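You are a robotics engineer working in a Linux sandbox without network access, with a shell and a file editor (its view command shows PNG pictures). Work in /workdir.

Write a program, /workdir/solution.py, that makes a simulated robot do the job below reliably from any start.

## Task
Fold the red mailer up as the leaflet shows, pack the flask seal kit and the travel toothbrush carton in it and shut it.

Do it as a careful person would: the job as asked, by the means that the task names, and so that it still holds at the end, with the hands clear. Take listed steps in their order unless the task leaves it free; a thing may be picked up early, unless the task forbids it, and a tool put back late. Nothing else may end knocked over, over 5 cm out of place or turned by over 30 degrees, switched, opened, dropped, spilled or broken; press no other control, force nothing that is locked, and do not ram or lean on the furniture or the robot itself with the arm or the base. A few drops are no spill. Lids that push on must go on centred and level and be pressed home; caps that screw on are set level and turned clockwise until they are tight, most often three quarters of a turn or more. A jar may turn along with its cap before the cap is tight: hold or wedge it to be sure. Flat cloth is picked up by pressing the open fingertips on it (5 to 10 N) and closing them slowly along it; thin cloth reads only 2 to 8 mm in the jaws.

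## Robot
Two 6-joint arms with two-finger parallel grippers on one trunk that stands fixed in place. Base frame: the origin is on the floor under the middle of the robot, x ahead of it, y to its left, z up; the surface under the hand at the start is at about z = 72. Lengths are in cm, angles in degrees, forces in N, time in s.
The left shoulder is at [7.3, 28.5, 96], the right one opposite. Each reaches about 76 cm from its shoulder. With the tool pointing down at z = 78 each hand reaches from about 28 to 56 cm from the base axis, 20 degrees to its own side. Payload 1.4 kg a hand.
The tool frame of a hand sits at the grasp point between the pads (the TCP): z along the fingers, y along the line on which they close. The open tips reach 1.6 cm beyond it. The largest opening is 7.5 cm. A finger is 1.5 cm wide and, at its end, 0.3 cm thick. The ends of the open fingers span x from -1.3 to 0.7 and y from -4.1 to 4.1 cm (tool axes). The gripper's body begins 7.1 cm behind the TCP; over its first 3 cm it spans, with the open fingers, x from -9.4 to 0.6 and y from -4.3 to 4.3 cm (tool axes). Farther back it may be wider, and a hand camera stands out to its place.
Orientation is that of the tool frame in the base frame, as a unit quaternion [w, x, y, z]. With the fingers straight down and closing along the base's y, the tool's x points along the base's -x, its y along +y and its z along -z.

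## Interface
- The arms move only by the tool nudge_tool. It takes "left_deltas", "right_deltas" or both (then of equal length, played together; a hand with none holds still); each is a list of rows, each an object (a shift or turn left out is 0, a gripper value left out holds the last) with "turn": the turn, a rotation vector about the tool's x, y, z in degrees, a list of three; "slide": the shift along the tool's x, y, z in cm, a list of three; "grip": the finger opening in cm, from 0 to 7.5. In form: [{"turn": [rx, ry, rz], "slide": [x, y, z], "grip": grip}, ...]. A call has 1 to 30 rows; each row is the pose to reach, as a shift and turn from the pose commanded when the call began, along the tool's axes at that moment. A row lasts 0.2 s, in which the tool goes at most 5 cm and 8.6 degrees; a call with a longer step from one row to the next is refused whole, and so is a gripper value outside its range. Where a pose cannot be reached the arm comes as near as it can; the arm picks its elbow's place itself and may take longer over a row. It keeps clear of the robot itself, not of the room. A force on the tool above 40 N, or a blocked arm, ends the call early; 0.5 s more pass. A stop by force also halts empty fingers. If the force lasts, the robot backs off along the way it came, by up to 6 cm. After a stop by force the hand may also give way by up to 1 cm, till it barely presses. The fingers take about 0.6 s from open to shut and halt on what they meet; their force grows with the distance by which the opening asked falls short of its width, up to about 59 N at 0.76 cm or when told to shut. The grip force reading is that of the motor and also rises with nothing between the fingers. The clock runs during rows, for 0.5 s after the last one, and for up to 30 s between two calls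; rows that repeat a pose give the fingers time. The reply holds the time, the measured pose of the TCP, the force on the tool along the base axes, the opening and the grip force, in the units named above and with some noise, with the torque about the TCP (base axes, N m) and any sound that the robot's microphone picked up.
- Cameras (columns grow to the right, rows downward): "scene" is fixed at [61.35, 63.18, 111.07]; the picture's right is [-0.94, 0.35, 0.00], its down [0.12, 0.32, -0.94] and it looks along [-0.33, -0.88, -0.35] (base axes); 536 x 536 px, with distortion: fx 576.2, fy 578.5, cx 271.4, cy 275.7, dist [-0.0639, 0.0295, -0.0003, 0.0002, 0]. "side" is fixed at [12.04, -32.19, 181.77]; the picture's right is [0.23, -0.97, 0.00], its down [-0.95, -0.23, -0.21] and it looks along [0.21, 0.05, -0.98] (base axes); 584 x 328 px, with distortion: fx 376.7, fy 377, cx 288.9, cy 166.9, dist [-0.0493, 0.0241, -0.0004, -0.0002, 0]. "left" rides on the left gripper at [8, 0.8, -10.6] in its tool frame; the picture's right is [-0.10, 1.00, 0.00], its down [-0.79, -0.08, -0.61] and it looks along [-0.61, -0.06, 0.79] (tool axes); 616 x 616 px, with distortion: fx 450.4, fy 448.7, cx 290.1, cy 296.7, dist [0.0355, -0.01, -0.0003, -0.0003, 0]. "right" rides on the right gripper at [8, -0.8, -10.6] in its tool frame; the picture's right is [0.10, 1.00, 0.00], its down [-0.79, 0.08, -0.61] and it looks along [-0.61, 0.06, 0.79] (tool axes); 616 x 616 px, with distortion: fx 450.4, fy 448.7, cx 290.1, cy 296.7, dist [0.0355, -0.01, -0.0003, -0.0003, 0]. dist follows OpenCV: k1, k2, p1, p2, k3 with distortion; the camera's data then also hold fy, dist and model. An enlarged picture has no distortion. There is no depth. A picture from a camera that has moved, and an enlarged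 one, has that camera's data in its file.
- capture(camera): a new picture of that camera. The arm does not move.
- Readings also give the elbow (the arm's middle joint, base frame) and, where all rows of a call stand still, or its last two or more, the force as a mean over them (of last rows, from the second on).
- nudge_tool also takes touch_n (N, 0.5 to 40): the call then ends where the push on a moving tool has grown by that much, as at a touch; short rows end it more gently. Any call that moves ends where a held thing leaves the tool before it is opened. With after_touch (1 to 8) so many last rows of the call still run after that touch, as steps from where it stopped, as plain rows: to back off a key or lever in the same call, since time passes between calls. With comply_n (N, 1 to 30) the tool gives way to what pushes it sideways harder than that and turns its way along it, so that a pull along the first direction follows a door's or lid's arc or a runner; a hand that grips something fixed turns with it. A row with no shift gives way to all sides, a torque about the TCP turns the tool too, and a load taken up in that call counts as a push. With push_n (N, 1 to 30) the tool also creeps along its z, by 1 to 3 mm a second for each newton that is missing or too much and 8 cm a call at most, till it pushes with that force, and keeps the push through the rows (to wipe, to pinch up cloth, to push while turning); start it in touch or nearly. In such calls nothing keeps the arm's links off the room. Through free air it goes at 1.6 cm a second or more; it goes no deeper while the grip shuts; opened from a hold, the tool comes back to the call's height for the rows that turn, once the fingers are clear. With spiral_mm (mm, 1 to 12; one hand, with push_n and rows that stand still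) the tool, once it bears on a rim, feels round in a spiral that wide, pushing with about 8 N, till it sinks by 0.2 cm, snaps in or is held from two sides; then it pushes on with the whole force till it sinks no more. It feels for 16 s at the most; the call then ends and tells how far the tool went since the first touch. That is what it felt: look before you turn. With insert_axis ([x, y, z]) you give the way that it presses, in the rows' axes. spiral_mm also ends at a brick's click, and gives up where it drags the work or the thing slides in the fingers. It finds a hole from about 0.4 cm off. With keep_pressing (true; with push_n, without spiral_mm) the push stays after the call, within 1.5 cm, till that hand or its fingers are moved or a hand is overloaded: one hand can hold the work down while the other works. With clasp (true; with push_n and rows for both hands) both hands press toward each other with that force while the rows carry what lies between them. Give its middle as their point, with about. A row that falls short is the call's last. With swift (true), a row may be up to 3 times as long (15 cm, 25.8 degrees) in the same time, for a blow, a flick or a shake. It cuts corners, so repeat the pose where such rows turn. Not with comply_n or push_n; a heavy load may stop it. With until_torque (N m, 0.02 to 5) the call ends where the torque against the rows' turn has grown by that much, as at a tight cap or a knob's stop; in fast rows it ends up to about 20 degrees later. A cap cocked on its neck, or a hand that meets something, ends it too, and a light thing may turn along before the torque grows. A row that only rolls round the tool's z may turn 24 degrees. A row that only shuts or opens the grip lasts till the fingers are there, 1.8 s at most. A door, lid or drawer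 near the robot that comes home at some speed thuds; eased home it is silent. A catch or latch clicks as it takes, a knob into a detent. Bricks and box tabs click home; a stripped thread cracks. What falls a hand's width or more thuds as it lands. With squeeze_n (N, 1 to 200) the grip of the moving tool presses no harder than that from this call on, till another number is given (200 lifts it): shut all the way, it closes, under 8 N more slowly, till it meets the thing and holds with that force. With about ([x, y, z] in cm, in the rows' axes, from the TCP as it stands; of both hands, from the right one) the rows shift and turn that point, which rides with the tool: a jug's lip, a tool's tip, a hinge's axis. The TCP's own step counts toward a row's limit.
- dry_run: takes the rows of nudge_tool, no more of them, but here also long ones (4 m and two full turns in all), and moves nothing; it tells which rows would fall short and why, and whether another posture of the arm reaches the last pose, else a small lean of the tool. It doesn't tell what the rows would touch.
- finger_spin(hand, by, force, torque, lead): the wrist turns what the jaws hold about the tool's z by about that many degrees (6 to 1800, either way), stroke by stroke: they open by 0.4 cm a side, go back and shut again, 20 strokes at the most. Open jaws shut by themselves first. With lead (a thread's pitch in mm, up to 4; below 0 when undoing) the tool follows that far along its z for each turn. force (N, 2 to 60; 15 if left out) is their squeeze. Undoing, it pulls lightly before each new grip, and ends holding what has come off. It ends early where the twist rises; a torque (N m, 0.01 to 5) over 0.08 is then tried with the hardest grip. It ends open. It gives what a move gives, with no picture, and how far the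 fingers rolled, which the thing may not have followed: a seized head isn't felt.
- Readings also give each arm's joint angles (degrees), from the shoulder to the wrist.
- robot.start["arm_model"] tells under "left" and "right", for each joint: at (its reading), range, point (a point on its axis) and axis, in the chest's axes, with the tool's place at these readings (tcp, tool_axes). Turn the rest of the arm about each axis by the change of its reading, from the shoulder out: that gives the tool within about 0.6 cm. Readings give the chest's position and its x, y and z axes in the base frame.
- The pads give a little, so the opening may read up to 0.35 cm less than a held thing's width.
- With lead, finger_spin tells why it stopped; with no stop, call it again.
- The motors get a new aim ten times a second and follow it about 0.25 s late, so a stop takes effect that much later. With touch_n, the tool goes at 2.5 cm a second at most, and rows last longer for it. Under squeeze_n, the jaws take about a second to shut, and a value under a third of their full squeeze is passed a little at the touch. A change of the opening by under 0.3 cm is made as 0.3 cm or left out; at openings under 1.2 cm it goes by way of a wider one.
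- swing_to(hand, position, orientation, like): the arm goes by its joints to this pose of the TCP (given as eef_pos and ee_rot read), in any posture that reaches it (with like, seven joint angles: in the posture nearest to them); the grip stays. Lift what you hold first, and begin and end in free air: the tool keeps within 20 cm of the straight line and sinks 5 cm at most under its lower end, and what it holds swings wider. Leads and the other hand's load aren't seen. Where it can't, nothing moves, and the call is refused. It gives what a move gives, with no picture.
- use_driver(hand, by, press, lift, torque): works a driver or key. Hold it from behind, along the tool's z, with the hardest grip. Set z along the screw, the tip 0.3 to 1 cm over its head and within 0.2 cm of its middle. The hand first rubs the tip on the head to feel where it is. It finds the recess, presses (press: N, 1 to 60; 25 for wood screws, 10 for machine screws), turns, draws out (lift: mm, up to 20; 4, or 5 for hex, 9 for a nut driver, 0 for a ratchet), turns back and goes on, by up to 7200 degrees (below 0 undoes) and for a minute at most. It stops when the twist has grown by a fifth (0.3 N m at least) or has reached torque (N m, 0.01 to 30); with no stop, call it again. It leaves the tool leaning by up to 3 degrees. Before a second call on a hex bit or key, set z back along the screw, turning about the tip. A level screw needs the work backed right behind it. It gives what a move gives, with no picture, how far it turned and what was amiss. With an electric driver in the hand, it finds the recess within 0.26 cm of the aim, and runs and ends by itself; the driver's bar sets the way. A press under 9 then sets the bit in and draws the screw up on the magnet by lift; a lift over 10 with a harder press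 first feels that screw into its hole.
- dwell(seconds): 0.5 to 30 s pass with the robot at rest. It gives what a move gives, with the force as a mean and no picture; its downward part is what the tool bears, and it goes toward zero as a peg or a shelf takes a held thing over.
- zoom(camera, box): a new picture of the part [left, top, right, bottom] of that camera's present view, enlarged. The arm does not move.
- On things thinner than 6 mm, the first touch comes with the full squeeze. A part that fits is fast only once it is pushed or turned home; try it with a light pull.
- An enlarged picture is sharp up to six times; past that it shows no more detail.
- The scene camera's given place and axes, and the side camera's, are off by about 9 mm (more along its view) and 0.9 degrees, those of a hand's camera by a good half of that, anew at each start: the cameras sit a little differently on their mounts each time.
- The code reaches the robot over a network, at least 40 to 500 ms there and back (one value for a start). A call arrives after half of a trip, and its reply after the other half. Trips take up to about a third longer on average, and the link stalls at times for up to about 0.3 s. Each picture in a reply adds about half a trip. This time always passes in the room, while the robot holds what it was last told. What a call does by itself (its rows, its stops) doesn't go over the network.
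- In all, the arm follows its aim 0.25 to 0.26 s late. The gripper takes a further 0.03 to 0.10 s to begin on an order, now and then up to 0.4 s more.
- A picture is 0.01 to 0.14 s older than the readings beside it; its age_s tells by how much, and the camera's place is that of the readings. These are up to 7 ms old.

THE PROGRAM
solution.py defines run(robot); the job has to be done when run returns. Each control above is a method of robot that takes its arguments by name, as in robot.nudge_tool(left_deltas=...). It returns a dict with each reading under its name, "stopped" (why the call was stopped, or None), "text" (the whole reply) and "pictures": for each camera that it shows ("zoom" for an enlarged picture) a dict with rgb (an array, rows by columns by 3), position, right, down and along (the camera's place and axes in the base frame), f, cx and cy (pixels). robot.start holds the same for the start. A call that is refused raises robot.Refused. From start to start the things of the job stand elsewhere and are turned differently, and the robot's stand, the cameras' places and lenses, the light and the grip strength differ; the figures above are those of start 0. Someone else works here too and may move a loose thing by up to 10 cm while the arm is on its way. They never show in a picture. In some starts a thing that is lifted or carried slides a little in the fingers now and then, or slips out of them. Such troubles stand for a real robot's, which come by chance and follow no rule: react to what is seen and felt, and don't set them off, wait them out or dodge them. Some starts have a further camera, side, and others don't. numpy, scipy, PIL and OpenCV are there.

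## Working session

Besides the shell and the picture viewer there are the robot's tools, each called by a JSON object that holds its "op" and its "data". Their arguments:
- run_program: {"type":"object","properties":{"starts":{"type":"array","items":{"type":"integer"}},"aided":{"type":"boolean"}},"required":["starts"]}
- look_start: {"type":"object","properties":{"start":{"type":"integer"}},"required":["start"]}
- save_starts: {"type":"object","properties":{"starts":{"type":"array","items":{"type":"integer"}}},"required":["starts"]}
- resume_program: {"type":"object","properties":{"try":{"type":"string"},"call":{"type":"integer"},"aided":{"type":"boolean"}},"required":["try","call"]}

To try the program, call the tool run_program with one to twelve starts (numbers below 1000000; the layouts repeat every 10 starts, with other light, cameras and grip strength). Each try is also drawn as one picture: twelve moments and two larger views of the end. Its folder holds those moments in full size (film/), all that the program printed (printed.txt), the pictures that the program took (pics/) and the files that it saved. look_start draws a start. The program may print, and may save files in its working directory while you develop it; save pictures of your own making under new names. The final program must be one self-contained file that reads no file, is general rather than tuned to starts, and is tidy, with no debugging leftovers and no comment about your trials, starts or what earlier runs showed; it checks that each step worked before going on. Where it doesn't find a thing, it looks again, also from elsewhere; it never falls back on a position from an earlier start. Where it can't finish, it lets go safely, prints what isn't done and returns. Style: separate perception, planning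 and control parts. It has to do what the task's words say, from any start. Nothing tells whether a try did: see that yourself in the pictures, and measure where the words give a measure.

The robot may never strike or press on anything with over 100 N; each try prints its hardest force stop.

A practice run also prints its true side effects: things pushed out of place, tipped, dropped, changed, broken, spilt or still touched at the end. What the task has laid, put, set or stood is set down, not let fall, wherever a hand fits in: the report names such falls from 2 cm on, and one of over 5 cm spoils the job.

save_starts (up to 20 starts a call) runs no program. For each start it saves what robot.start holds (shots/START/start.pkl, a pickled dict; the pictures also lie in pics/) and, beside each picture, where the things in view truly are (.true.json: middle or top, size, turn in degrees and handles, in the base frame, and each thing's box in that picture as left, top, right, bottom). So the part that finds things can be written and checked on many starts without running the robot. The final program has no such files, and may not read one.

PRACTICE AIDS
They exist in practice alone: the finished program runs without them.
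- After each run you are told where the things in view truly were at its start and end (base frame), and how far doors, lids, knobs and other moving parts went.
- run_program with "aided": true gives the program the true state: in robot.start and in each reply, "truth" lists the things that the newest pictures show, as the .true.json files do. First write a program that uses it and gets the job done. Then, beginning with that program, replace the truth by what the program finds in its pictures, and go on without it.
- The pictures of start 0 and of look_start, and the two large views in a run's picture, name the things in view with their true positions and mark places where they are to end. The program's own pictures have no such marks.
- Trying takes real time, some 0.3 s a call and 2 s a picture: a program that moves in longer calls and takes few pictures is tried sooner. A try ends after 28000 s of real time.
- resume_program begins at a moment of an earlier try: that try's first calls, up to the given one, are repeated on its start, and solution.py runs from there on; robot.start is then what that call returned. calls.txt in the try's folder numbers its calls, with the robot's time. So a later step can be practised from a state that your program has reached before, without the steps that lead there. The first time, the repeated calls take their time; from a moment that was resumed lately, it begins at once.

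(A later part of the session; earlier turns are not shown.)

View /workdir/runs/094_start39/film.png

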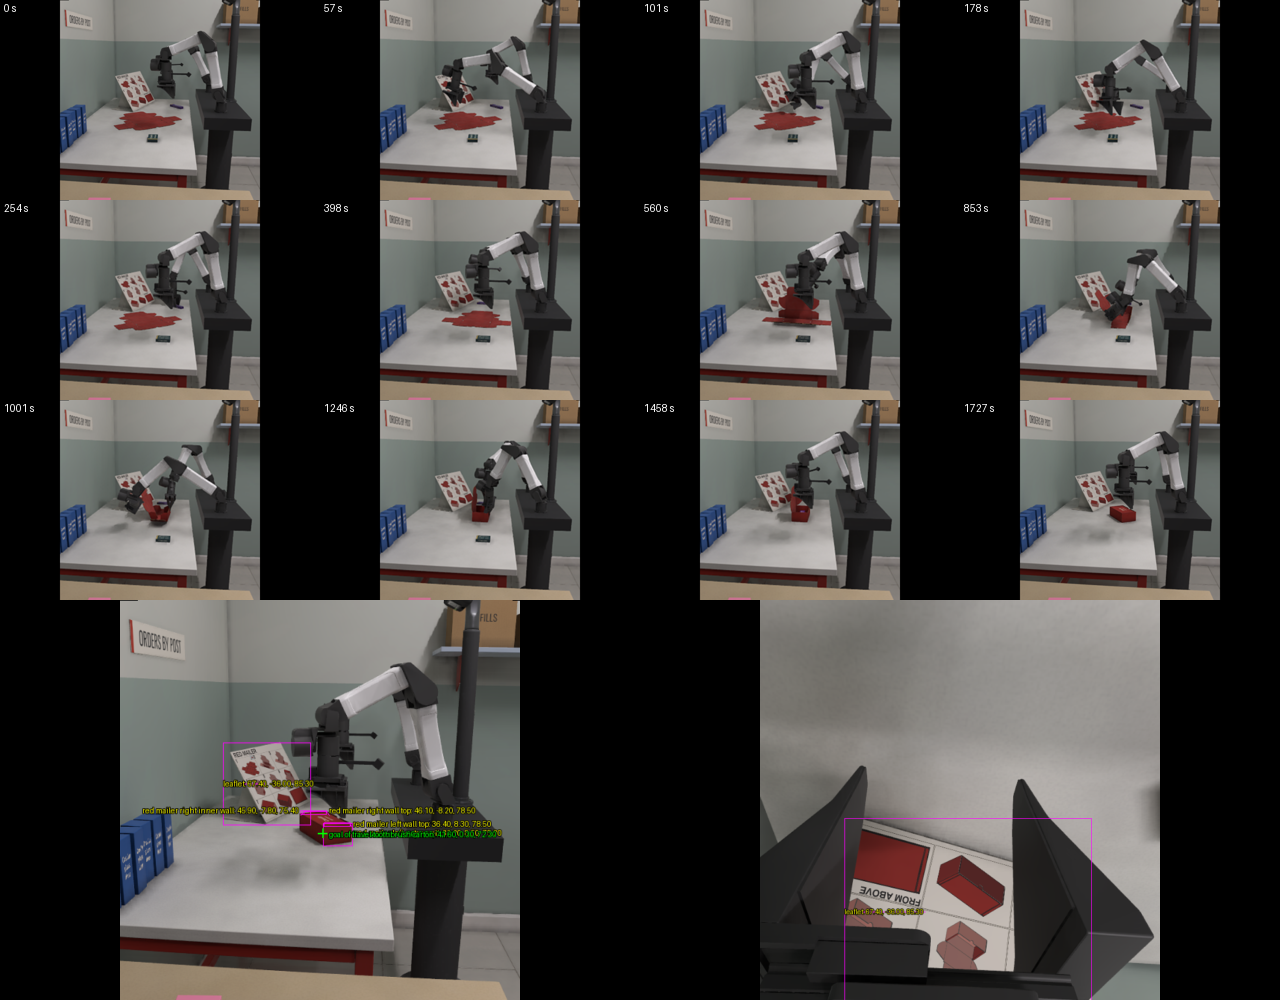

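```bash
cd /workdir; wc -l src/*.py; cat dev/mk; ls
```

```text
   119 src/a_geom.py
   217 src/b_robot.py
   105 src/c_box.py
   431 src/d_see.py
   114 src/e_plan.py
   186 src/f_rig.py
   299 src/g_moves.py
   125 src/h_look.py
   141 src/i_skills.py
   520 src/j_job.py
  2257 total
#!/bin/bash
# dev/mk "RESUME=None; LAST=9; VERBOSE=()"
cd /workdir; (cat src/[a-j]_*.py dev/z_dev.py; echo "RESUME=None; LAST=9; VERBOSE=(); SPY=None; ACTIONS=999"; echo "$1") > solution.py; python3 -m py_compile solution.py
__pycache__
dev
mont.py
pics
runs
shots
solution.py
src
start0
summ.py
```

```bash
cd /workdir; cat src/a_geom.py src/b_robot.py
```

```text
import copy
import itertools
import math
import re
from collections import namedtuple
from contextlib import suppress
from functools import partial

import cv2
import numpy as np
from scipy.optimize import least_squares
from scipy.spatial.transform import Rotation

TABLE_Z = 72.0
UP = np.array([0.0, 0.0, 1.0])


class Trouble(Exception):
    """A step that could not be done."""


# ===========================================================================
# Geometry (cm and degrees; poses are 4 x 4 matrices, single or stacked)
# ===========================================================================

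def sind(deg):
    return np.sin(np.radians(deg))


def cosd(deg):
    return np.cos(np.radians(deg))


def bearing(x, y):
    return np.degrees(np.arctan2(y, x))


def wrap(deg):
    return (deg + 180.0) % 360.0 - 180.0


def unit(v):
    v = np.asarray(v, float)
    return v / np.linalg.norm(v, axis=-1, keepdims=True)


def rot(axis, deg):
    x, y, z = unit(axis)
    K = np.array([[0, -z, y], [z, 0, -x], [-y, x, 0]])
    a = np.radians(np.asarray(deg, float))[..., None, None]
    return np.eye(3) + np.sin(a) * K + (1 - np.cos(a)) * (K @ K)


def rotvec(R):
    return Rotation.from_matrix(R).as_rotvec(degrees=True)


def from_rotvec(v):
    return Rotation.from_rotvec(np.array(v, float), degrees=True).as_matrix()


def pose(R=np.eye(3), p=(0, 0, 0)):
    R, p = np.asarray(R, float), np.asarray(p, float)
    T = np.zeros(np.broadcast_shapes(R.shape[:-2], p.shape[:-1]) + (4, 4))
    T[..., :3, :3], T[..., :3, 3], T[..., 3, 3] = R, p, 1
    return T


def inv(T):
    R = T[..., :3, :3].swapaxes(-1, -2)
    return pose(R, -(R @ T[..., :3, 3:])[..., 0])


def apply(T, P):
    P = np.asarray(P, float)
    if P.ndim == 1:
        return T[..., :3, :3] @ P + T[..., :3, 3]
    return P @ T[..., :3, :3].swapaxes(-1, -2) + T[..., None, :3, 3]


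def turn_about(point, axis, deg):
    R = rot(axis, deg)
    point = np.asarray(point, float)
    return pose(R, point - R @ point)


def shifted(T, d):
    return pose(T[..., :3, :3], T[..., :3, 3] + np.asarray(d, float))


def on_table(x, y, yaw):
    return pose(rot(UP, yaw), (x, y, TABLE_Z))


def blend(A, B, s, point=(0, 0, 0)):
    """The pose part of the way from A to B, with the given point of it moving in a straight line."""
    R = A[:3, :3] @ from_rotvec(s * rotvec(A[:3, :3].T @ B[:3, :3]))
    return pose(R, (1 - s) * apply(A, point) + s * apply(B, point) - R @ np.asarray(point, float))


def gap(A, B):
    """Distance and angle between two poses."""
    return (float(np.linalg.norm(A[:3, 3] - B[:3, 3])),
            float(np.linalg.norm(rotvec(A[:3, :3].T @ B[:3, :3]))))


def nearest_rotation(M):
    u, _, vt = np.linalg.svd(np.asarray(M, float))
    return u @ vt


def hand(lean_x, lean_y, camera):
    """Tool axes: fingers down with the camera toward a bearing, then the wrist leant toward +x and +y."""
    return from_rotvec((-lean_y, lean_x, 0)) @ rot(UP, camera) @ np.diag([1.0, -1.0, -1.0])


def placed(R, point, target):
    """The pose with axes R that has its own `point` at `target`."""
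    return pose(R, np.asarray(target, float) - R @ np.asarray(point, float))


# ===========================================================================
# The robot: kinematics, the errors of its readings, and its bulk
# ===========================================================================

TIP = np.array([-0.2, 0.0, 1.6])
FULL_OPEN = 7.5
JOINT_STIFFNESS = np.array([80.0, 80.0, 80.0, 13.0, 12.0, 13.0])
JOINT_STICTION = np.array([0.17, 0.42, 0.28, 0.25, 0.28, 0.22])


class Kinematics:
    """One arm: shoulder yaw, three pitches, wrist yaw and roll, from the robot's own description."""

    def __init__(self, model, chest):
        keep = [0, 1, 3, 4, 5, 6]
        self.at = np.array(model['at'], float)[keep]
        self.range = np.array(model['range'], float)[keep]
        self.point = np.array(model['point'], float)[keep] + chest
        self.axis = unit(np.array(model['axis'], float)[keep])
        self.tool = pose(nearest_rotation(np.transpose(model['tool_axes'])), np.add(model['tcp'], chest))
        T, p, axes = self.chain([0, 0, 90, 0, 90, 0])
        centre = np.array([p[4, 0], p[0, 1], p[5, 2]])
        self.sense = np.sign(axes[0, 2])
        self.wrist = apply(inv(T), centre) * (1, 0, 1)
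        self.shoulder = (p[1, 0] - p[0, 0], p[1, 2])
        self.links = (p[2, 2] - p[1, 2], np.linalg.norm(p[3] - p[2]), centre[0] - p[3, 0])
        self.crook = bearing(p[3, 0] - p[2, 0], p[3, 2] - p[2, 2])

    def chain(self, q):
        """Tool pose, and each joint's point and axis, at the joint angles q."""
        q = np.asarray(q, float)
        T = pose(p=np.zeros(q.shape[:-1] + (3,)))
        points, axes = [], []
        for i in range(6):
            points.append(apply(T, self.point[i]))
            axes.append(T[..., :3, :3] @ self.axis[i])
            T = T @ turn_about(self.point[i], self.axis[i], q[..., i] - self.at[i])
        return T @ self.tool, np.stack(points, -2), np.stack(axes, -2)

    def solve(self, T):
        """Joint angles for a tool pose; beyond the arm's length the elbow comes out of its range."""
        upper, fore, last = self.links
        d = apply(T, self.wrist) - self.point[0]
        yaw = bearing(d[..., 0], d[..., 1])
        R = rot(UP, -yaw) @ T[..., :3, :3]
        x, z = R[..., 0], R[..., 2]
        pitch = bearing(z[..., 0], -z[..., 2])
        out = np.hypot(d[..., 0], d[..., 1]) - self.shoulder[0] - last * cosd(pitch)
        up = d[..., 2] + self.point[0, 2] - self.shoulder[1] + last * sind(pitch)
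        c = (out ** 2 + up ** 2 - upper ** 2 - fore ** 2) / (2 * upper * fore)
        bend = np.degrees(np.arccos(np.clip(c, -1, 1)))
        shoulder = 90 - bearing(out, up) - bearing(upper + fore * cosd(bend), fore * sind(bend))
        elbow = bend + self.crook - 100 * np.maximum(c - 1, 0)
        x0 = np.stack([-sind(pitch), 0 * pitch, -cosd(pitch)], -1)
        roll = bearing((x * x0).sum(-1), (x * np.cross(z, x0)).sum(-1))
        swing = np.degrees(np.arcsin(np.clip(-z[..., 1], -1, 1)))
        return np.stack([self.sense * yaw, shoulder, elbow, wrap(pitch - shoulder - elbow + 90),
                         90 + self.sense * swing, self.sense * roll], -1)

    def margin(self, q):
        """Degrees left to the nearest end of a joint; a nearly straight elbow counts as one."""
        low = np.maximum(self.range[:, 0], (-180, -180, self.crook + 12, -180, 12, -180))
        high = np.minimum(self.range[:, 1], (180, 180, 180, 180, 168, 180))
        return np.minimum(q - low, high - q).min(-1)

    def gravity(self, q):
        """Rough torque of the arm's own weight on each joint (N m)."""
        T, points, axes = self.chain(q)
        torque = np.zeros(np.shape(q))
        for mass, centre, joint in ((1.5, points[..., 1:3, :].mean(-2), 1), (1.0, points[..., 2:4, :].mean(-2), 2),
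                                    (0.4, points[..., 4, :], 3), (1.0, apply(T, (-4.3, 0, -10)), 5)):
            moment = (np.cross(centre[..., None, :] - points, -0.0981 * mass * UP) * axes).sum(-1)
            torque[..., :joint + 1] += moment[..., :joint + 1]
        return torque


class Errors:
    """How an arm truly lies against its readings: joint offsets, sag, its base and its camera's mount."""

    SPREAD = np.array([1.0, 1.0, 1.0, 3.5, 2.0, 2.0] + [0.35, 0.35, 0.7] + [0.5] * 3
                      + [0.01, 0.1, 0.1, 0.3, 0.3, 0.3] + [0.8] * 3 + [1.5, 0.4, 0.4])

    def __init__(self, kin, values=None):
        self.kin = kin
        self.values = np.zeros(24) if values is None else np.asarray(values, float)
        v = self.values
        self.offset, self.sag = v[:6], v[12:18]
        self.mount = pose(from_rotvec(v[9:12]), v[6:9])
        R = from_rotvec(v[18:21])
        self.base = pose(R, v[21:24] + kin.point[0] - R @ kin.point[0])

    def true_joints(self, q):
        return q + self.offset + self.sag * self.kin.gravity(q)

    def true_pose(self, q):
        return self.base @ self.kin.chain(self.true_joints(q))[0]

    def readings(self, T):
        """The joint readings at which the tool truly has the pose T."""
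        q = self.kin.solve(inv(self.base) @ T)
        return q - self.offset - self.sag * self.kin.gravity(q - self.offset)


def _finger_balls():
    """Balls [x, y, z, radius] that fill a finger whose pad lies in the plane y = 0."""
    balls = []
    for z, back, thick in ((1.38, -0.9, 0.3), (0.9, -1.3, 0.4), (0.3, -1.8, 0.55), (-0.4, -2.3, 0.75),
                           (-1.3, -3.0, 1.05), (-2.4, -4.0, 1.5), (-3.7, -5.7, 2.1), (-5.6, -9.4, 2.7)):
        r = max(thick / 2, 0.2)
        count = max(2, math.ceil((0.55 - back - 2 * r) / (1.8 * r)) + 1)
        balls += [(x, thick / 2, z, r) for x in np.linspace(back + r, 0.55 - r, count)]
    return np.array(balls)


def _palm_balls():
    balls = [(x, y, -8.5, 1.5) for x in (-8.0, -5.6, -3.2, -0.8) for y in (-2.9, -1.0, 1.0, 2.9)]
    balls += [(-4.3, 0, z, 3.1) for z in (-11.5, -14.0, -16.5, -19.0)]
    balls += [(x, 0.15 * x, -11.5, 1.0) for x in (0.0, 1.6, 3.2, 4.8, 6.4)]
    return np.array(balls + [(8.6, 1.3, -11.2, 1.9)])


FINGER_BALLS, PALM_BALLS = _finger_balls(), _palm_balls()
FINGERS = 2 * len(FINGER_BALLS)
NO_LOAD = np.tile((-4.3, 0.0, -12.0), (5, 1))
ARM_RADII = [4.2, 4.5, 5.5, 5.2, 4.6, 4.2, 4.0, 3.8, 3.8, 3.2, 3.2, 3.0]
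BALL_RADII = np.r_[FINGER_BALLS[:, 3], FINGER_BALLS[:, 3], PALM_BALLS[:, 3], [1.5] * len(NO_LOAD), ARM_RADII]
BALL_DEPTH = np.r_[FINGER_BALLS[:, 2], FINGER_BALLS[:, 2], np.full(len(BALL_RADII) - FINGERS, -10.0)]


def finger_centres(opening):
    finger = FINGER_BALLS[:, :3] + np.multiply.outer(opening, (0, 0.5, 0))[..., None, :]
    return np.concatenate([finger, finger * (1, -1, 1)], -2)


def resting(R, opening, point, target):
    """The pose with axes R that has `point` over the target and its lowest fingertip at the target's height."""
    T = placed(R, point, target)
    lowest = (apply(T, finger_centres(opening))[:, 2] - BALL_RADII[:FINGERS]).min()
    return shifted(T, (target[2] - lowest) * UP)


def camera_pose(picture):
    return pose(nearest_rotation(np.column_stack([picture[axis] for axis in ('right', 'down', 'along')])),
                picture['position'])


class Arm:
    """What is known of one arm: where it is, and what it was last told."""

    def __init__(self, name, start):
        self.name = name
        self.side = 1 if name == 'left' else -1
        self.kin = Kinematics(start['arm_model'][name], np.array(start['chest position'], float))
        self.errors = Errors(self.kin)
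        self.load = NO_LOAD
        self.read(start)
        self.forget_aim()
        self.mount = inv(self.raw) @ camera_pose(start['pictures'][name])

    def read(self, reply):
        w, x, y, z = reply[self.name + '_ee_rot']
        self.raw = pose(Rotation.from_quat((x, y, z, w)).as_matrix(), reply[self.name + '_eef_pos'])
        self.q = self.kin.solve(self.raw)
        self.pose = self.errors.true_pose(self.q)
        self.force = np.array(reply.get(self.name + '_mean force', reply[self.name + '_wrist_force']))
        self.opening = reply[self.name + '_grip_width']
        self.squeeze = reply[self.name + '_finger_force']

    def forget_aim(self):
        self.sent, self.aim = self.raw, self.pose
        self.push, self.point, self.grip = np.zeros(3), TIP, self.opening
        self.wanted, self.lead = self.q, np.zeros(6)

    def recalibrate(self, errors):
        self.errors = errors
        self.pose, self.aim = errors.true_pose(self.q), errors.true_pose(self.wanted)

    def miss(self):
        """How far the working point is from where it should be."""
        return np.linalg.norm(apply(self.aim, self.point) - apply(self.pose, self.point))

    def camera(self, T):
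        return T @ self.mount @ self.errors.mount

    def margin(self, T):
        return self.kin.margin(self.errors.readings(T))

    def own_gap(self, T):
        """The gap between the hand's camera and the upper arm."""
        _, points, _ = self.kin.chain(self.kin.solve(T))
        upper = np.linspace(points[..., 1, :], points[..., 2, :], 6)
        return np.linalg.norm(upper - self.camera(T)[..., :3, 3], axis=-1).min(0) - 9.0

    def order(self, T, push):
        """The next pose to ask for, so that the soft, sticky arm gets to the true pose T and exerts `push`."""
        q = self.errors.readings(T)
        self.lead = np.clip(self.lead + 2.5 * (q - self.wanted), -JOINT_STICTION, JOINT_STICTION)
        self.wanted = q
        _, points, axes = self.kin.chain(q + self.errors.offset)
        torque = np.cross(axes, apply(T, self.point) - points) @ push / 100
        q = q + self.lead + np.degrees(torque / JOINT_STIFFNESS)
        return self.kin.chain(np.clip(q, self.kin.range[:, 0] + 1, self.kin.range[:, 1] - 1))[0]

    def balls(self, T, opening):
        """Centres of the balls that fill the fingers, hand, load and arm (radii: BALL_RADII)."""
        _, points, _ = self.kin.chain(self.kin.solve(T))
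        shoulder, elbow, pitch = (points[..., joint, :] for joint in (1, 2, 3))
        centre = apply(T, self.kin.wrist)
        out = unit(points[..., 4, :] - centre)
        arm = [shoulder + s * (elbow - shoulder) for s in (0.6, 0.8)]
        arm += [elbow + s * (pitch - elbow) for s in np.linspace(0, 1, 7)]
        arm += [centre + 5 * out, centre + 8 * out, (pitch + centre + 7 * out) / 2]
        fingers = apply(T, finger_centres(np.broadcast_to(opening, T.shape[:-2])))
        palm = apply(T, np.concatenate([PALM_BALLS[:, :3] * (1, self.side, 1), self.load]))
        return np.concatenate([fingers, palm, np.stack(arm, -2)], -2)
```

```bash
cd /workdir; cat src/c_box.py src/e_plan.py src/f_rig.py
```

```text
# ===========================================================================
# The mailer: u runs to its right, v to its back, w up; origin under the base's middle
# ===========================================================================

CARD = 0.26


def _mirror(points):
    return [(-u, v) for u, v in reversed(points)]


def _panels():
    """name: (parent, point on the crease, crease axis, outline on the flat blank); the base tips on its rear edge."""
    notch = [(1.08 * math.cos(a), -11.45 + 1.08 * math.sin(a)) for a in np.linspace(math.pi, 0, 7)]
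    corner = [(6.07 + 2.2 * math.cos(a), 25.0 + 2.2 * math.sin(a)) for a in np.linspace(0, math.pi / 2, 5)]
    panels = {
        'base': (None, (0, 5.15), (-1, 0), [(-9.84, -5.15), (9.84, -5.15), (9.84, 5.15), (-9.84, 5.15)]),
        'front': ('base', (0, -5.15), (-1, 0),
                  [(-9.55, -11.45)] + notch + [(9.55, -11.45), (9.55, -5.15), (-9.55, -5.15)]),
        'back': ('base', (0, 5.15), (1, 0), [(-9.55, 5.15), (9.55, 5.15), (9.55, 11.5), (-9.55, 11.5)]),
        'lid': ('back', (0, 11.5), (1, 0), [(-8.75, 11.5), (8.75, 11.5), (8.75, 21.35), (-8.75, 21.35)]),
        'flap': ('lid', (0, 21.3), (1, 0), [(-8.27, 21.3), (8.27, 21.3)] + corner + _mirror(corner)),
    }
    ear = [(9.5, 5.5), (13.8, 5.5), (14.25, 5.95), (14.25, 9.66), (11.8, 11.11), (9.5, 11.28)]
    sided = {
        'front_ear': ('front', 9.5, [(u, -v) for u, v in reversed(ear)]),
        'back_ear': ('back', 9.5, ear),
        'outer': ('base', 9.84, [(9.84, -5.31), (16.17, -5.31), (16.17, 5.31), (9.84, 5.31)]),
        'top': ('outer', 16.13, [(16.13, -4.88), (16.8, -4.86), (16.8, 4.86), (16.13, 4.88)]),
        'inner': ('top', 16.8, [(16.8, -4.86), (22.97, -4.56), (22.97, 4.56), (16.8, 4.86)]),
        'wing': ('lid', 8.69, [(8.69, 11.8), (9.63, 11.9), (10.47, 12.23), (11.36, 12.79), (12.45, 13.79),
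                               (13.24, 14.72), (14.12, 16.05), (14.12, 18.85), (8.69, 20.9)]),
    }
    for side, s in (('R', 1), ('L', -1)):
        for name, (parent, u, outline) in sided.items():
            parent = parent + side if parent in sided else parent
            panels[name + side] = (parent, (s * u, 0), (0, -s), outline if s > 0 else _mirror(outline))
    return panels


PANELS = _panels()
OUTLINE = np.array([(u, v, 0) for panel in PANELS.values() for u, v in panel[3]])


def _carried(crease):
    """The panels that move with a crease."""
    return [crease] + [name for child in PANELS if PANELS[child][0] == crease for name in _carried(child)]


CARRIED = {name: _carried(name) for name in PANELS}


def panel_frames(angles):
    """Each panel's map from the flat blank into the box's frame."""
    frames = {}
    for name, (parent, point, axis, _) in PANELS.items():
        frames[name] = frames.get(parent, np.eye(4)) @ turn_about((*point, CARD / 2), (*axis, 0), angles[name])
    return frames


def _hull(outline):
    """Outward edge normals and offsets of an outline's convex hull."""
    corners = cv2.convexHull(np.array(outline, np.float32))[:, 0].astype(float)
    normals = unit((np.roll(corners, -1, 0) - corners)[:, ::-1] * (1, -1))
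    normals *= np.sign(((corners - corners.mean(0)) * normals).sum(1))[:, None]
    return normals, (normals * corners).sum(1)


HULLS = {name: _hull(panel[3]) for name, panel in PANELS.items()}


class Mailer:
    """Where the mailer lies and how far each crease is bent."""

    def __init__(self, x, y, yaw, angles=None):
        self.x, self.y, self.yaw = float(x), float(y), float(wrap(yaw))
        self.angles = dict(dict.fromkeys(PANELS, 0.0), **(angles or {}))
        self.pose = on_table(x, y, yaw)

    def bent(self, **angles):
        return Mailer(self.x, self.y, self.yaw, dict(self.angles, **angles))

    def at(self, x, y, yaw):
        return Mailer(x, y, yaw, self.angles)

    def frames(self):
        return {name: self.pose @ F for name, F in panel_frames(self.angles).items()}

    def gaps(self, points):
        """Distance of the points from each panel."""
        result = {}
        for name, F in self.frames().items():
            P = apply(inv(F), points)
            normals, offsets = HULLS[name]
            beside = np.maximum((P[..., :2] @ normals.T - offsets).max(-1), 0)
            result[name] = np.hypot(beside, np.maximum(np.abs(P[..., 2] - CARD / 2) - CARD / 2, 0))
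        return result


Article = namedtuple('Article', 'name hue size')
Item = namedtuple('Item', 'pose size')
KIT = Article('flask seal kit', 'green', (7.5, 5.2, 1.8))
CARTON = Article('travel toothbrush carton', 'purple', (12.5, 3.2, 1.8))


# ===========================================================================
# Planning: what the arms must keep clear of, and ways through it
# ===========================================================================

Step = namedtuple('Step', 'pose grip push', defaults=(None, None))


def box_gap(points, item):
    """Distance of points from a box."""
    return np.linalg.norm(np.maximum(np.abs(apply(inv(item.pose), points)) - np.multiply(item.size, 0.5), 0), axis=-1)


# The robot's own stand, and the far right part of the table, where the leaflet leans on its easel.
KEEP_OUT = {'stand': Item(pose(p=(0, 0, 75)), (34.4, 108, 30)),
            'mast': Item(pose(p=(-4, 0, 110)), (20, 30, 60)),
            'leaflet': Item(on_table(65, -12, -17) @ pose(rot((0, 1, 0), 26)) @ pose(p=(20, -40, 16)), (40, 80, 32))}


class Room:
    """The mailer and the articles on the table as last seen, and the heights of those that are packed."""

    def __init__(self):
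        self.mailer = None
        self.items = {}
        self.packed = {}
        self.table_x = 32.0

    def without(self, article):
        room = copy.copy(self)
        room.items = {other: item for other, item in self.items.items() if other != article}
        return room

    def gaps(self, points):
        """Distance of the points from each thing."""
        result = {'table': points[..., 2] - TABLE_Z}
        result.update({name: box_gap(points, item) for name, item in {**KEEP_OUT, **self.items}.items()})
        if self.mailer is not None:
            result.update(self.mailer.gaps(points))
        return result

    def clearance(self, arm, T, opening, other=None, skip=()):
        """The least gap between the arm and anything else, at each of the stacked poses T."""
        centres = arm.balls(T, opening)
        least = (np.min([g for name, g in self.gaps(centres).items() if name not in skip], 0) - BALL_RADII).min(-1)
        if other is not None:
            least = np.minimum(least, arms_gap(centres, other.balls(other.pose, other.opening)) - ARMS_APART)
        return np.minimum(least, arm.own_gap(T))


ARMS_APART = 1.0


def gap_to_leaflet(arm, T):
    return (box_gap(arm.balls(T, 0.0), KEEP_OUT['leaflet']) - BALL_RADII).min(-1)


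def arms_gap(centres, others):
    a, b = centres[..., COARSE, :], others[..., COARSE, :]
    d = np.linalg.norm(a[..., :, None, :] - b[..., None, :, :], axis=-1)
    return (d - BALL_RADII[COARSE, None] - BALL_RADII[COARSE]).min((-1, -2))


COARSE = np.flatnonzero((BALL_RADII > 0.5) | (BALL_DEPTH > 1))
JOINT_REACH = np.array([0.8, 0.8, 0.7, 0.5, 0.4, 0.2])


def plan_transit(room, arm, other, goal, opening, berth=2.0):
    """Poses that lead the arm to the goal through free air, found by two trees that grow in joint space."""
    kin = arm.kin
    ends = [kin.solve(arm.aim), kin.solve(goal)]
    end_poses = kin.chain(ends)[0]
    skip = ['leaflet'] if gap_to_leaflet(arm, end_poses).min() < berth else []
    end_gaps = room.clearance(arm, end_poses, opening, other, skip)
    least_margin = min(3.0, arm.margin(end_poses).min() - 0.5)

    def length(a, b):
        return np.abs(a - b) @ JOINT_REACH

    def line(a, b, step):
        return np.linspace(a, b, int(length(a, b) / step) + 2)[1:]

    def free(a, b):
        q = line(a, b, 2.0)
        T = kin.chain(q)[0]
        need = np.min([np.minimum(berth, g - 0.25 + 0.08 * length(q, e)) for g, e in zip(end_gaps, ends)], 0)
        return arm.margin(T).min() >= least_margin and (room.clearance(arm, T, opening, other, skip) >= need).all()

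    def search():
        rng = np.random.default_rng(0)
        trees = [[[ends[0]]], [[ends[1]]]]
        for k in range(600):
            mine, theirs = trees[k % 2], trees[1 - k % 2]
            if k < 8:
                target = kin.solve(shifted(end_poses[k % 2], (6, 12, 20, 28)[k // 2] * unit((-(k // 4) / 2, 0, 1))))
            else:
                target = ends[0] + rng.uniform(-0.1, 1.1, 6) * (ends[1] - ends[0]) + rng.normal(0, 22, 6)
            branch = min(mine, key=lambda path: length(path[-1], target))
            target = branch[-1] + (target - branch[-1]) * min(1, 40 / (length(branch[-1], target) + 1e-6))
            if not free(branch[-1], target):
                continue
            mine.append(branch + [target])
            for far in sorted(theirs, key=lambda path: length(path[-1], target))[:3]:
                if free(target, far[-1]):
                    return (mine[-1] + far[::-1])[::1 - 2 * (k % 2)]
        raise Trouble('no free way for the %s arm' % arm.name)

    path = ends if free(*ends) else search()
    i = 0
    while i < len(path) - 2:
        j = next(j for j in range(len(path) - 1, i, -1) if j == i + 1 or free(path[i], path[j]))
        path, i = path[:i + 1] + path[j:], i + 1
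    return list(kin.chain(np.concatenate([line(a, b, 5.0) for a, b in zip(path, path[1:])]))[0][:-1]) + [goal]


# ===========================================================================
# Control
# ===========================================================================

def within_a_row(last, T):
    """T, or as much of the way to it as one row may go."""
    distance, angle = gap(last, T)
    return blend(last, T, 1 / max(1, distance / 4.8, angle / 8.3))


class Rig:
    """Plays true poses on the two soft arms."""

    ROW_TIME = 0.2

    def __init__(self, robot, room):
        self.robot, self.room = robot, room
        self.left, self.right = Arm('left', robot.start), Arm('right', robot.start)
        self.arms = (self.left, self.right)
        self.adrift = set(self.arms)
        self.clicks = 0

    def other(self, arm):
        return self.left if arm is self.right else self.right

    def on_side(self, side):
        return self.right if side > 0 else self.left

    def call(self, control, **arguments):
        try:
            reply = getattr(self.robot, control)(**arguments)
        except self.robot.Refused as refusal:
            raise Trouble('%s was refused: %s' % (control, refusal))
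        if 'left_eef_pos' in reply:
            for arm in self.arms:
                arm.read(reply)
        self.clicks += 'click' in str(reply.get('heard'))
        return reply

    def wait(self, seconds):
        self.call('dwell', seconds=seconds)

    def picture(self, camera):
        return Picture(self.call('capture', camera=camera)['pictures'][camera], self.arms, camera)

    def _rows(self, paths, speed, turn):
        """The steps of each arm, cut into rows that the arms play together."""
        rows = {arm: [Step(arm.aim, None, arm.push)] for arm in paths}
        for steps in zip(*paths.values()):
            legs, count = {}, 1
            for arm, step in zip(paths, steps):
                last = rows[arm][-1]
                step = step if isinstance(step, Step) else Step(step)
                step = step._replace(push=last.push if step.push is None else np.asarray(step.push, float))
                distance, angle = gap(last.pose, step.pose)
                count = max(count, distance / speed / self.ROW_TIME, angle / turn / self.ROW_TIME,
                            np.linalg.norm(step.push - last.push) / 2.5)
                legs[arm] = last, step
            count = math.ceil(count - 1e-6)
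            for arm, (last, step) in legs.items():
                rows[arm] += [Step(blend(last.pose, step.pose, s, arm.point), step.grip,
                                   last.push + s * (step.push - last.push)) for s in np.arange(1, count + 1) / count]
        return {arm: steps[1:] for arm, steps in rows.items()}

    def _send(self, rows, options):
        """One call; returns why it was stopped, if it was."""
        arguments, orders = dict(options), {}
        for arm, steps in rows.items():
            deltas = arguments[arm.name + '_deltas'] = []
            order = arm.sent
            for step in steps:
                order = within_a_row(order, arm.order(step.pose, step.push))
                orders[arm], D = (step, order), inv(arm.sent) @ order
                deltas.append({'slide': D[:3, 3].tolist(), 'turn': rotvec(D[:3, :3]).tolist()})
                if step.grip is not None:
                    deltas[-1]['grip'] = arm.grip = float(np.clip(step.grip, 0, FULL_OPEN))
        reply = self.call('nudge_tool', **arguments)
        for arm, (step, order) in orders.items():
            arm.sent, arm.aim, arm.push = order, step.pose, step.push
        if 'out of reach' in reply['text'] and not reply['stopped']:
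            for arm in rows:
                arm.forget_aim()
                self._anchor(arm)
            raise Trouble('an arm has fallen short of its way')
        return reply['stopped']

    def play(self, paths, speed=12.0, turn=30.0, hold=0, slips=2, **options):
        """Lead one or both arms through their steps; card may slip in the fingers, any other stop is trouble.

        A stop makes the robot forget what both arms were told.
        """
        rows = {arm: steps + steps[-1:] * hold for arm, steps in self._rows(paths, speed, turn).items()}
        for first in range(0, len(rows[next(iter(rows))]), 30):
            stop = self._send({arm: steps[first:first + 30] for arm, steps in rows.items()}, options)
            if not stop:
                continue
            waiting = {arm: [Step(arm.aim, None, arm.push)] for arm in self.arms if arm not in rows}
            for arm in self.arms:
                arm.forget_aim()
                self.adrift.add(arm)
            row = re.search(r'row (\d+).*left the tool', stop)
            if not (row and slips):
                raise Trouble('the move ended early: %s' % stop)
            if waiting:
                self.play(waiting, slips=0)
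            rest = {arm: steps[first + int(row.group(1)) - 1:] for arm, steps in rows.items()}
            return self.play(rest, speed, turn, 1, slips - 1, **options)

    def move(self, arm, *steps, **options):
        self.play({arm: steps}, **options)

    def relax(self, arm):
        """Stop pushing. This has to come before the fingers open, or the hand would fly on."""
        self.move(arm, Step(arm.aim, None, (0, 0, 0)), hold=2)

    def pinch(self, arm, squeeze):
        """Shut the fingers with that force, until they have come to rest."""
        self.move(arm, Step(arm.aim, 0.0), hold=4, squeeze_n=squeeze)
        for _ in range(6):
            before = arm.opening
            self.wait(0.5)
            if before - arm.opening < 0.05:
                break

    def release(self, arm, opening):
        self.relax(arm)
        self.move(arm, Step(arm.aim, opening), hold=2, squeeze_n=200)

    def settle(self, arm, T, tolerance=0.1, tries=3):
        """Bring the working point to its place in T; returns how far the aim had to lead it."""
        lead = np.zeros(3)
        self.move(arm, T, hold=1)
        for _ in range(tries):
            miss = apply(T, arm.point) - apply(arm.pose, arm.point)
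            if np.linalg.norm(miss) < tolerance:
                break
            lead += 0.8 * miss
            self.move(arm, shifted(T, lead), hold=1)
        return lead

    def track(self, arm, steps, lead=(0, 0, 0), limit=2.5, tolerance=0.3, **options):
        """Go through the steps one by one, leading the aim by what the working point has been falling short."""
        lead = np.array(lead, float)
        for step in steps:
            for _ in range(3):
                self.move(arm, step._replace(pose=shifted(step.pose, lead)), hold=1, **options)
                miss = apply(step.pose, arm.point) - apply(arm.pose, arm.point)
                lead += 0.7 * miss
                lead *= limit / max(limit, np.linalg.norm(lead))
                if np.linalg.norm(miss) < tolerance:
                    break
        return lead

    def _anchor(self, arm):
        """Tell the arm an absolute pose, so that what it was last told is known again."""
        order = arm.order(arm.aim, arm.push)
        x, y, z, w = Rotation.from_matrix(order[:3, :3]).as_quat()
        self.call('swing_to', hand=arm.name, position=order[:3, 3].tolist(), orientation=[w, x, y, z],
                  like=np.insert(arm.q, 2, 0).tolist())
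        arm.sent = order
        self.adrift.discard(arm)

    def go(self, arm, goal, grip=None, speed=18.0, hold=0):
        """Take the hand to a pose through free air; the fingers shut at the outset, and open once there is room."""
        if arm.margin(goal) < 0:
            raise Trouble('a pose is out of the %s arm\'s reach' % arm.name)
        if grip is not None and grip < arm.opening - 0.3:
            way = [arm.aim] + plan_transit(self.room, arm, self.other(arm), goal, grip)
        else:
            way = plan_transit(self.room, arm, self.other(arm), goal, arm.opening)
        grips = [grip] * len(way)
        if grip is not None and grip > arm.opening + 0.3:
            tight = np.flatnonzero(self.room.clearance(arm, np.array([arm.aim] + way), grip)[:-1] < 1)
            wait = tight[-1] + 1 if len(tight) else 0
            way, grips, hold = way + [goal], ([None] * wait + grips + [grip])[:len(way) + 1], max(hold, 2)
        self.move(arm, *[Step(T, g, (0, 0, 0)) for T, g in zip(way, grips)], speed=speed, turn=36.0, hold=hold)
        if arm in self.adrift:
            self._anchor(arm)

    def park(self, arm):
        """Take a hand out of the other's way."""
        goal = placed(hand(0, 0, 180), TIP, (32, arm.side * 40, 90))
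        if gap(arm.aim, goal)[0] > 1:
            self.go(arm, goal)
```

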